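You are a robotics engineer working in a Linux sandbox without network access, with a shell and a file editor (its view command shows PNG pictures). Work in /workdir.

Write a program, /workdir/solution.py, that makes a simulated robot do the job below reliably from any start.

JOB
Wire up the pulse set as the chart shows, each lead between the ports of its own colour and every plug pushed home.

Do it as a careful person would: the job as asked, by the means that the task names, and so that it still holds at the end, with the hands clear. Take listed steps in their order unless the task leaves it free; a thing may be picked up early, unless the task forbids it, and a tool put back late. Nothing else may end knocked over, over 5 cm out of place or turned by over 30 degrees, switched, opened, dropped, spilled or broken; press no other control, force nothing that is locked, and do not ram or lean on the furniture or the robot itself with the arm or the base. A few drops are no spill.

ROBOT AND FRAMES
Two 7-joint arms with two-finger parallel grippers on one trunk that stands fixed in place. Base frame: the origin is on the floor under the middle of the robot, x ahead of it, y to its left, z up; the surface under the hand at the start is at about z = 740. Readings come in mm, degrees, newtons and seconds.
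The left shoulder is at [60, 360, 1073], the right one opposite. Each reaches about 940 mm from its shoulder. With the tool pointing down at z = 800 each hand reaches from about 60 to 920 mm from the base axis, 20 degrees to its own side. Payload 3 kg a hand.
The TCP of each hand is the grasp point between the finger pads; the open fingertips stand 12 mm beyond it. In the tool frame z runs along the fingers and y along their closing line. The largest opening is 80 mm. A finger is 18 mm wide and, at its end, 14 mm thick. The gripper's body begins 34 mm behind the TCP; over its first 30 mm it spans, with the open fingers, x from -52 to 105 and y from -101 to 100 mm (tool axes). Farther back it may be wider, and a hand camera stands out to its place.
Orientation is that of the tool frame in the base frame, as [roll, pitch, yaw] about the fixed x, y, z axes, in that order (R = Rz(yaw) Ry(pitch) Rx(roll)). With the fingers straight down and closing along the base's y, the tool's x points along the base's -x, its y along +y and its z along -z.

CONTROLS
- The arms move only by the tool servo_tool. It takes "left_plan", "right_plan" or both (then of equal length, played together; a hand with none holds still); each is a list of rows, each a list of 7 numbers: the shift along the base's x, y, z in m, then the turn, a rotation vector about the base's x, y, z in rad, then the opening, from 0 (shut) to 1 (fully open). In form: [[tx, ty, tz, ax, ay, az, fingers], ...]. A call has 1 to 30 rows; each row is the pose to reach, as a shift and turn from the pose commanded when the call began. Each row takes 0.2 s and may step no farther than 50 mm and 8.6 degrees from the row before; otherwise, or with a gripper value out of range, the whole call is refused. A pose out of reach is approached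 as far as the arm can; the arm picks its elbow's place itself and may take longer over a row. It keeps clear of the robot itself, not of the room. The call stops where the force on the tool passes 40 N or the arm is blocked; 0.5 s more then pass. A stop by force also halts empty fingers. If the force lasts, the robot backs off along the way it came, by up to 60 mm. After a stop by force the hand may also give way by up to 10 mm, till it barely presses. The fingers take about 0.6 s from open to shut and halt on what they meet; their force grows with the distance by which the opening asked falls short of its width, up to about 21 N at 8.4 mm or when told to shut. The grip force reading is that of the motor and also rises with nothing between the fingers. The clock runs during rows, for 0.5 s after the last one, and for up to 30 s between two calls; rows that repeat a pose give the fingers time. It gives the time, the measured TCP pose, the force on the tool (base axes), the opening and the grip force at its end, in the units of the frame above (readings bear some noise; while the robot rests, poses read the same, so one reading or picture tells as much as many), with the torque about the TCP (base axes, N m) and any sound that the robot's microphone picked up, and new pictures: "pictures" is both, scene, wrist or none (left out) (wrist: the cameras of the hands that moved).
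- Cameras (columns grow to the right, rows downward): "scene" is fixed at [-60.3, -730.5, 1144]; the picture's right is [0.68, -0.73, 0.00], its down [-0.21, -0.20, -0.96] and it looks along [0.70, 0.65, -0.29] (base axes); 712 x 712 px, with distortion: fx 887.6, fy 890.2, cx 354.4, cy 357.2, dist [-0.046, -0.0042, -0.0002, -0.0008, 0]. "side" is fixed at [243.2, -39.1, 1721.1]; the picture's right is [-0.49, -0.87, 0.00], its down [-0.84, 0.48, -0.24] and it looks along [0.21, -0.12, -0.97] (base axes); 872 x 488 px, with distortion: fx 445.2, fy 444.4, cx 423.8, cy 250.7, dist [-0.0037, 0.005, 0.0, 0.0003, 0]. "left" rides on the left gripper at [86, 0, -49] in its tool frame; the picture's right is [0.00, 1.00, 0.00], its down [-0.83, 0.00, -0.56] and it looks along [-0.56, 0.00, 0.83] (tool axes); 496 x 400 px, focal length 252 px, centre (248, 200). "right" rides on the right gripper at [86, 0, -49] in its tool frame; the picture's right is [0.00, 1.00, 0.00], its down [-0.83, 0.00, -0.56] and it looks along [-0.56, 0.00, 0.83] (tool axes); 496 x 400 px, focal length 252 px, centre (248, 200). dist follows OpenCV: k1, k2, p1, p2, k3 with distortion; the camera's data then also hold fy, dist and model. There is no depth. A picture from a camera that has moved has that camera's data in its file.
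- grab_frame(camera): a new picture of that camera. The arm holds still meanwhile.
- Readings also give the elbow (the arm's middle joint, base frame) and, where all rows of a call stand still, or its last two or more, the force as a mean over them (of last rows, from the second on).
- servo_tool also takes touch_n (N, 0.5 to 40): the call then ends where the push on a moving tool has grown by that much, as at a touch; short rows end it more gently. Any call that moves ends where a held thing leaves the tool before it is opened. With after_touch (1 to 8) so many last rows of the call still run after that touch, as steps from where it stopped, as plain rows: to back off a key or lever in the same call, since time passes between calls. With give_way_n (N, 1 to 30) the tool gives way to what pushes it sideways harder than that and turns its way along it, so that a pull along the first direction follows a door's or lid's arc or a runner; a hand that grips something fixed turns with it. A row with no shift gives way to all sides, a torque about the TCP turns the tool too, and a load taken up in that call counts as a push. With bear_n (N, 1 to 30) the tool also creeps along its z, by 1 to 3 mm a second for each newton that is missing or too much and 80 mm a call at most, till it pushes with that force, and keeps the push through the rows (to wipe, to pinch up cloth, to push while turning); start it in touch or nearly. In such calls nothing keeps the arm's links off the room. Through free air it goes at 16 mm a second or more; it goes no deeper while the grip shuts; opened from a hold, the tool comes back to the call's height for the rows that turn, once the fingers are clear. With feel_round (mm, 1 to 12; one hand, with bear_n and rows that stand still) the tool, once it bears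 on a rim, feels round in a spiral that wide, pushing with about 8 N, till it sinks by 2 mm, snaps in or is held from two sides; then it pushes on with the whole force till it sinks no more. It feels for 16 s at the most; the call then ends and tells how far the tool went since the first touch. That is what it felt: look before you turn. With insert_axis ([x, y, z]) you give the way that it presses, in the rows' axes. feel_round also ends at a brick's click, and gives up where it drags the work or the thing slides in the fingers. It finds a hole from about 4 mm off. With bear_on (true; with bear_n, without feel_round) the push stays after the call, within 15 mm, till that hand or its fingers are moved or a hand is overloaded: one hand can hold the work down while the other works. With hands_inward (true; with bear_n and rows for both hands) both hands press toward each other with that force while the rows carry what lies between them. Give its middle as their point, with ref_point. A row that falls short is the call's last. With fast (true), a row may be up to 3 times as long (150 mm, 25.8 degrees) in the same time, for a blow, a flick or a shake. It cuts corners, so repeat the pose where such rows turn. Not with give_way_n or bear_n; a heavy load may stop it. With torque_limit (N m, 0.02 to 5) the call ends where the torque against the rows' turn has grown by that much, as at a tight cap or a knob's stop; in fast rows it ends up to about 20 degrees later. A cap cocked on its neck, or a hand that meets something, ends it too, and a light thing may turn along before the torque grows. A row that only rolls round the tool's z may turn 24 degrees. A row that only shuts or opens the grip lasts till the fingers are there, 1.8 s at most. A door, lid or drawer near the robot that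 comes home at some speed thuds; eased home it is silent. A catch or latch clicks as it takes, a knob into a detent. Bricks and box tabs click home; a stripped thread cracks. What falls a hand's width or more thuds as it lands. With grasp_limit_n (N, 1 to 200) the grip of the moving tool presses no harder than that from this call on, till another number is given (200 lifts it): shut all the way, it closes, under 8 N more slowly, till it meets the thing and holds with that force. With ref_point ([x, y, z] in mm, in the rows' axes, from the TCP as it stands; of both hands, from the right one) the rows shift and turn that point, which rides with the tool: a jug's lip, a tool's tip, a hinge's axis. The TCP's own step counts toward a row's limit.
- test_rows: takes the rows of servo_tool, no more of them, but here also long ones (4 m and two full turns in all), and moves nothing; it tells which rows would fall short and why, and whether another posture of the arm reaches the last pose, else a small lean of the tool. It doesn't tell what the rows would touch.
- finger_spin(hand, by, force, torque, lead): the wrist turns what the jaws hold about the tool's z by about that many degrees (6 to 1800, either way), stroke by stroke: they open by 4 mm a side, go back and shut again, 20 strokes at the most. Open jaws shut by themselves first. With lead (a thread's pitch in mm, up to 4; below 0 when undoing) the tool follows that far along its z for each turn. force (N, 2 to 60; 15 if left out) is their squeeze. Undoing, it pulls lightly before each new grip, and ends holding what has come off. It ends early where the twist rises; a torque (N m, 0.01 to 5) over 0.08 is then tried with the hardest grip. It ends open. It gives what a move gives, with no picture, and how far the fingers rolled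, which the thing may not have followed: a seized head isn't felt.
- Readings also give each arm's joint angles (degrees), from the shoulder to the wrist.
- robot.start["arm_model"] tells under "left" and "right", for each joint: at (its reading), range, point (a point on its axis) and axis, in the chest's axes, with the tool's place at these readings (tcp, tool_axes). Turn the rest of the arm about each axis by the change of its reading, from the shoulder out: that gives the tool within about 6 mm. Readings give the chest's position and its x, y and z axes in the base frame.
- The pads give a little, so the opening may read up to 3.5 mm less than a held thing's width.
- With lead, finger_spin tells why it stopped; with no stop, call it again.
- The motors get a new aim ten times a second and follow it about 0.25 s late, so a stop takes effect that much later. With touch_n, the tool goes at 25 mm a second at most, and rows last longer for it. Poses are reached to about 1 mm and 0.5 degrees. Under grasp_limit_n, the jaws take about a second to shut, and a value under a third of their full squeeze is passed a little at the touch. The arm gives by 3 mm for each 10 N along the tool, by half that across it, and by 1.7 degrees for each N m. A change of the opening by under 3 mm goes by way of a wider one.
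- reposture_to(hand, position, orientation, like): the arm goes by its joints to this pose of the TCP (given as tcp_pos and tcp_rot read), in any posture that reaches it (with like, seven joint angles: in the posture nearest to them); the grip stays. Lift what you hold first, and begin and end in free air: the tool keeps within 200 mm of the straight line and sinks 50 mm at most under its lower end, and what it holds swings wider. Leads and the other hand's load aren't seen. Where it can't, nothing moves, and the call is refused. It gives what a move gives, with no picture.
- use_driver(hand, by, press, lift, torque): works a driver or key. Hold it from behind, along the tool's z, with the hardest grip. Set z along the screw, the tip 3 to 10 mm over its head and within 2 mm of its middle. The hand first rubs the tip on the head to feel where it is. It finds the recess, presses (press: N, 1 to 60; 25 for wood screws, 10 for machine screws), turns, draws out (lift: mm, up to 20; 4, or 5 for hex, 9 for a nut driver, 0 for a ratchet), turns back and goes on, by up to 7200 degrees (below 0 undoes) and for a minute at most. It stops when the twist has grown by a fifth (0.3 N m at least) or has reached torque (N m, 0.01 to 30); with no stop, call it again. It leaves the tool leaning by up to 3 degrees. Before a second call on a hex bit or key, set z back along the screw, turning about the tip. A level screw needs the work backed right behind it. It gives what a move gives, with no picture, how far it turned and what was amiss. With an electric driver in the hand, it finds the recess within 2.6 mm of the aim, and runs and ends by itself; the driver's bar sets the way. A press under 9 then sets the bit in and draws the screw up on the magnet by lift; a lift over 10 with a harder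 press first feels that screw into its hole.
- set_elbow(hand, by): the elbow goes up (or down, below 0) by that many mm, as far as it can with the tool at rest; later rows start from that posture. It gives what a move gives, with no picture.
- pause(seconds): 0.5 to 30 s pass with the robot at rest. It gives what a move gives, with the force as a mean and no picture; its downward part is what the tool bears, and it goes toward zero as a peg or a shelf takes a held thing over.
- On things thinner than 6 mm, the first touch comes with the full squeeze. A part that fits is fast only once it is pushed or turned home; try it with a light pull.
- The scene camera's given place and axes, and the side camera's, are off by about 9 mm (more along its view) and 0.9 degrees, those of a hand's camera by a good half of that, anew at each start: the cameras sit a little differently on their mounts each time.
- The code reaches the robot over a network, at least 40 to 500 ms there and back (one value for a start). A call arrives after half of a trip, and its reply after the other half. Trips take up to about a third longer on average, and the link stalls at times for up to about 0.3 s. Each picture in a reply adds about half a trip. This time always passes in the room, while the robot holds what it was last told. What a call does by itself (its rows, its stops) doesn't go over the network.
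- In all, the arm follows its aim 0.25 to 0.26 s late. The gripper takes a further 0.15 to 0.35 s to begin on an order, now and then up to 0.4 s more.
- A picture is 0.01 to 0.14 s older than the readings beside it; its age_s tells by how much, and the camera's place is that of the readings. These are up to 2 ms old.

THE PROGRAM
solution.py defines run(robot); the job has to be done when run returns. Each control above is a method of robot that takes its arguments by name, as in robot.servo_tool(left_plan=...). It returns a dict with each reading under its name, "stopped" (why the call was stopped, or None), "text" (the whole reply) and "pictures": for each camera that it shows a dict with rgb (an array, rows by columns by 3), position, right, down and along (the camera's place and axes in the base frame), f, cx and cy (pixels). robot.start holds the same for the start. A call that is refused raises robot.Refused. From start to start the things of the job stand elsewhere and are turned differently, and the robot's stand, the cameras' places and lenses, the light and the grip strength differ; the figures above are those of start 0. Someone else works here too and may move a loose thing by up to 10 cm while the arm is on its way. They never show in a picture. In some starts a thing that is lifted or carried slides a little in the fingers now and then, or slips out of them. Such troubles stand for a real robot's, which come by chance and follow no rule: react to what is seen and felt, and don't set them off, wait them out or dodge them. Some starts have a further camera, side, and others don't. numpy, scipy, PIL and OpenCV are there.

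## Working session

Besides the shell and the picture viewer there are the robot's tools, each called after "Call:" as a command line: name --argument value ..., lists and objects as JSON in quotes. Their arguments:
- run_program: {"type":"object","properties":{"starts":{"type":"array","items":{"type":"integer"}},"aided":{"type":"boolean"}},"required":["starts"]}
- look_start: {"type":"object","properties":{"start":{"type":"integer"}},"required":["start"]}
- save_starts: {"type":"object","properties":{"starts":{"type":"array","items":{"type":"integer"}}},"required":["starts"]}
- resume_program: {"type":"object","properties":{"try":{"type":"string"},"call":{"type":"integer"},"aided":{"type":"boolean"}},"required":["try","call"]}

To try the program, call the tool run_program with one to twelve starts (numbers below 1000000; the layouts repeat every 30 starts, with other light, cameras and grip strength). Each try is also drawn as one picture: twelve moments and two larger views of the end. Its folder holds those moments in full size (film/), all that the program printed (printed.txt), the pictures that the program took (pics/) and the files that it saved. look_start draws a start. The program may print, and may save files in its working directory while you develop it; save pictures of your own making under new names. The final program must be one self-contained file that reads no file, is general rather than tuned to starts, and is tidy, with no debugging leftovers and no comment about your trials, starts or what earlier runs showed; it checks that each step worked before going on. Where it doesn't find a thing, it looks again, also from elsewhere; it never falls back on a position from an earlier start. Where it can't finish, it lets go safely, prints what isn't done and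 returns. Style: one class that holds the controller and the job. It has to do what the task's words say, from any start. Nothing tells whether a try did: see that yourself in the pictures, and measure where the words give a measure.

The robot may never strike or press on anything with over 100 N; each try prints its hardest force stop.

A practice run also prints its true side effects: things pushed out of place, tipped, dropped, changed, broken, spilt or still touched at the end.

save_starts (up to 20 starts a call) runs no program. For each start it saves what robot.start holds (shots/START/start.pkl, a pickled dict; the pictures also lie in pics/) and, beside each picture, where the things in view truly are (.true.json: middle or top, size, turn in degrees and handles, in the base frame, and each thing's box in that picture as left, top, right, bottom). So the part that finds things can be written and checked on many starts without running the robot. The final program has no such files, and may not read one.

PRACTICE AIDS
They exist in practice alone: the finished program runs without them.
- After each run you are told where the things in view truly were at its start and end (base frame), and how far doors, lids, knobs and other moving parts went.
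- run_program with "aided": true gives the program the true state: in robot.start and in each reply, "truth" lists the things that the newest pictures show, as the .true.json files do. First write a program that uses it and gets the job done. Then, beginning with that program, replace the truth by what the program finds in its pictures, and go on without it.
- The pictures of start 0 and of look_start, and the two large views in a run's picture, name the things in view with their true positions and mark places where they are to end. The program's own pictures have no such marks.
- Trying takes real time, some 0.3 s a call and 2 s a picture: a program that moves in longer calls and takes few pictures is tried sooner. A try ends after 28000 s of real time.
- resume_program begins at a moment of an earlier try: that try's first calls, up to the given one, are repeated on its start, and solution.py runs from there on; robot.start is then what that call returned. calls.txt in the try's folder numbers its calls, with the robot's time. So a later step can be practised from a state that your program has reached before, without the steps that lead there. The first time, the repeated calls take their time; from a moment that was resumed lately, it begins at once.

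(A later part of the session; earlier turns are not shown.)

View /workdir/dev/m.png

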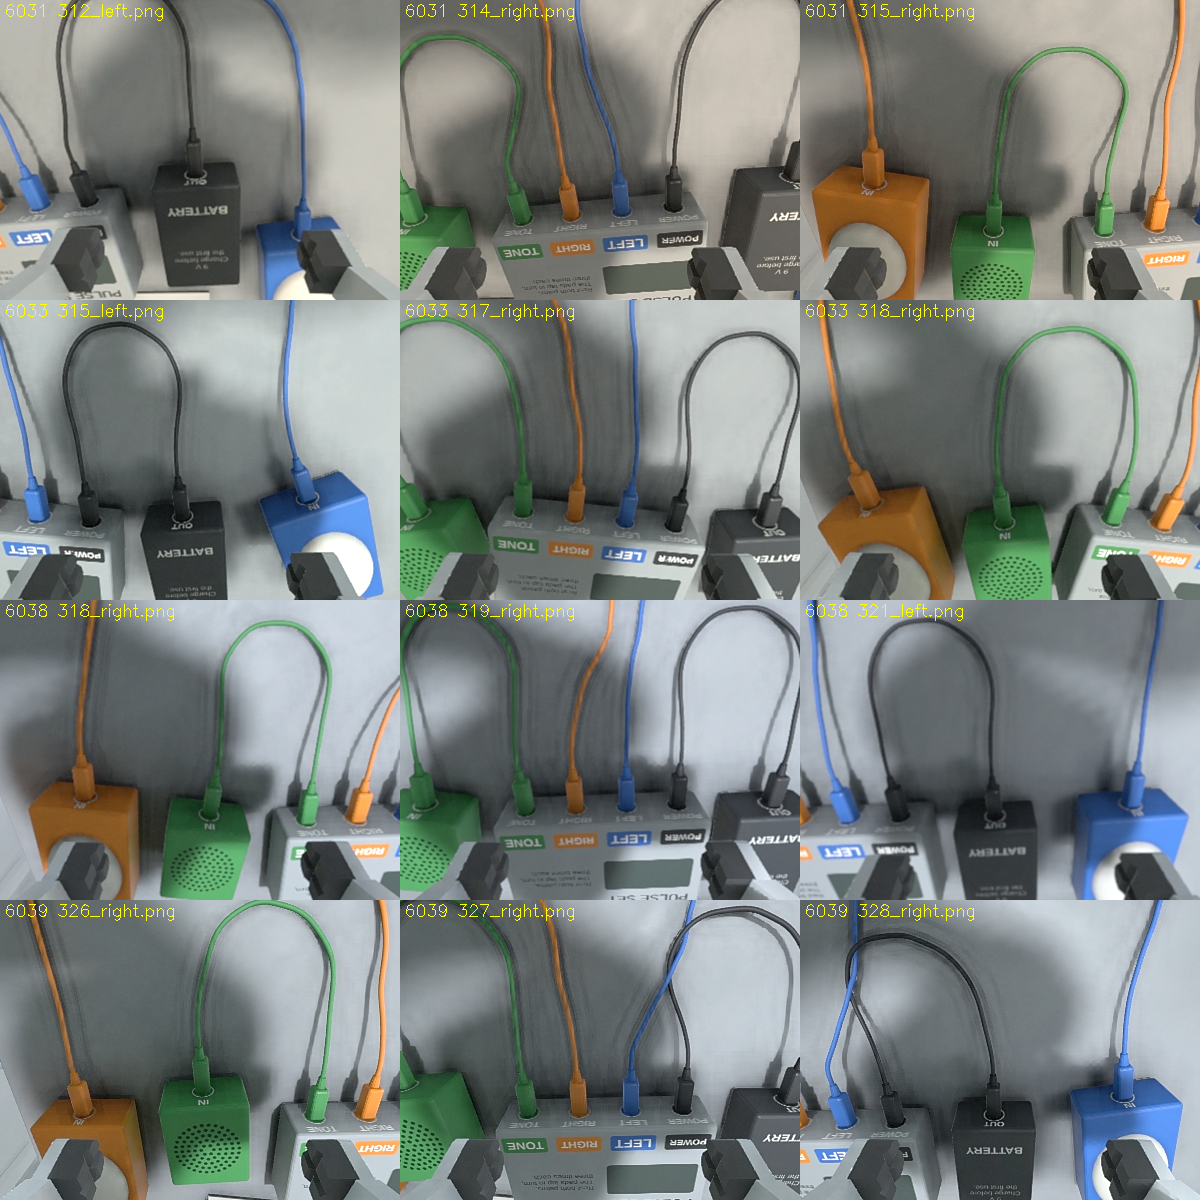

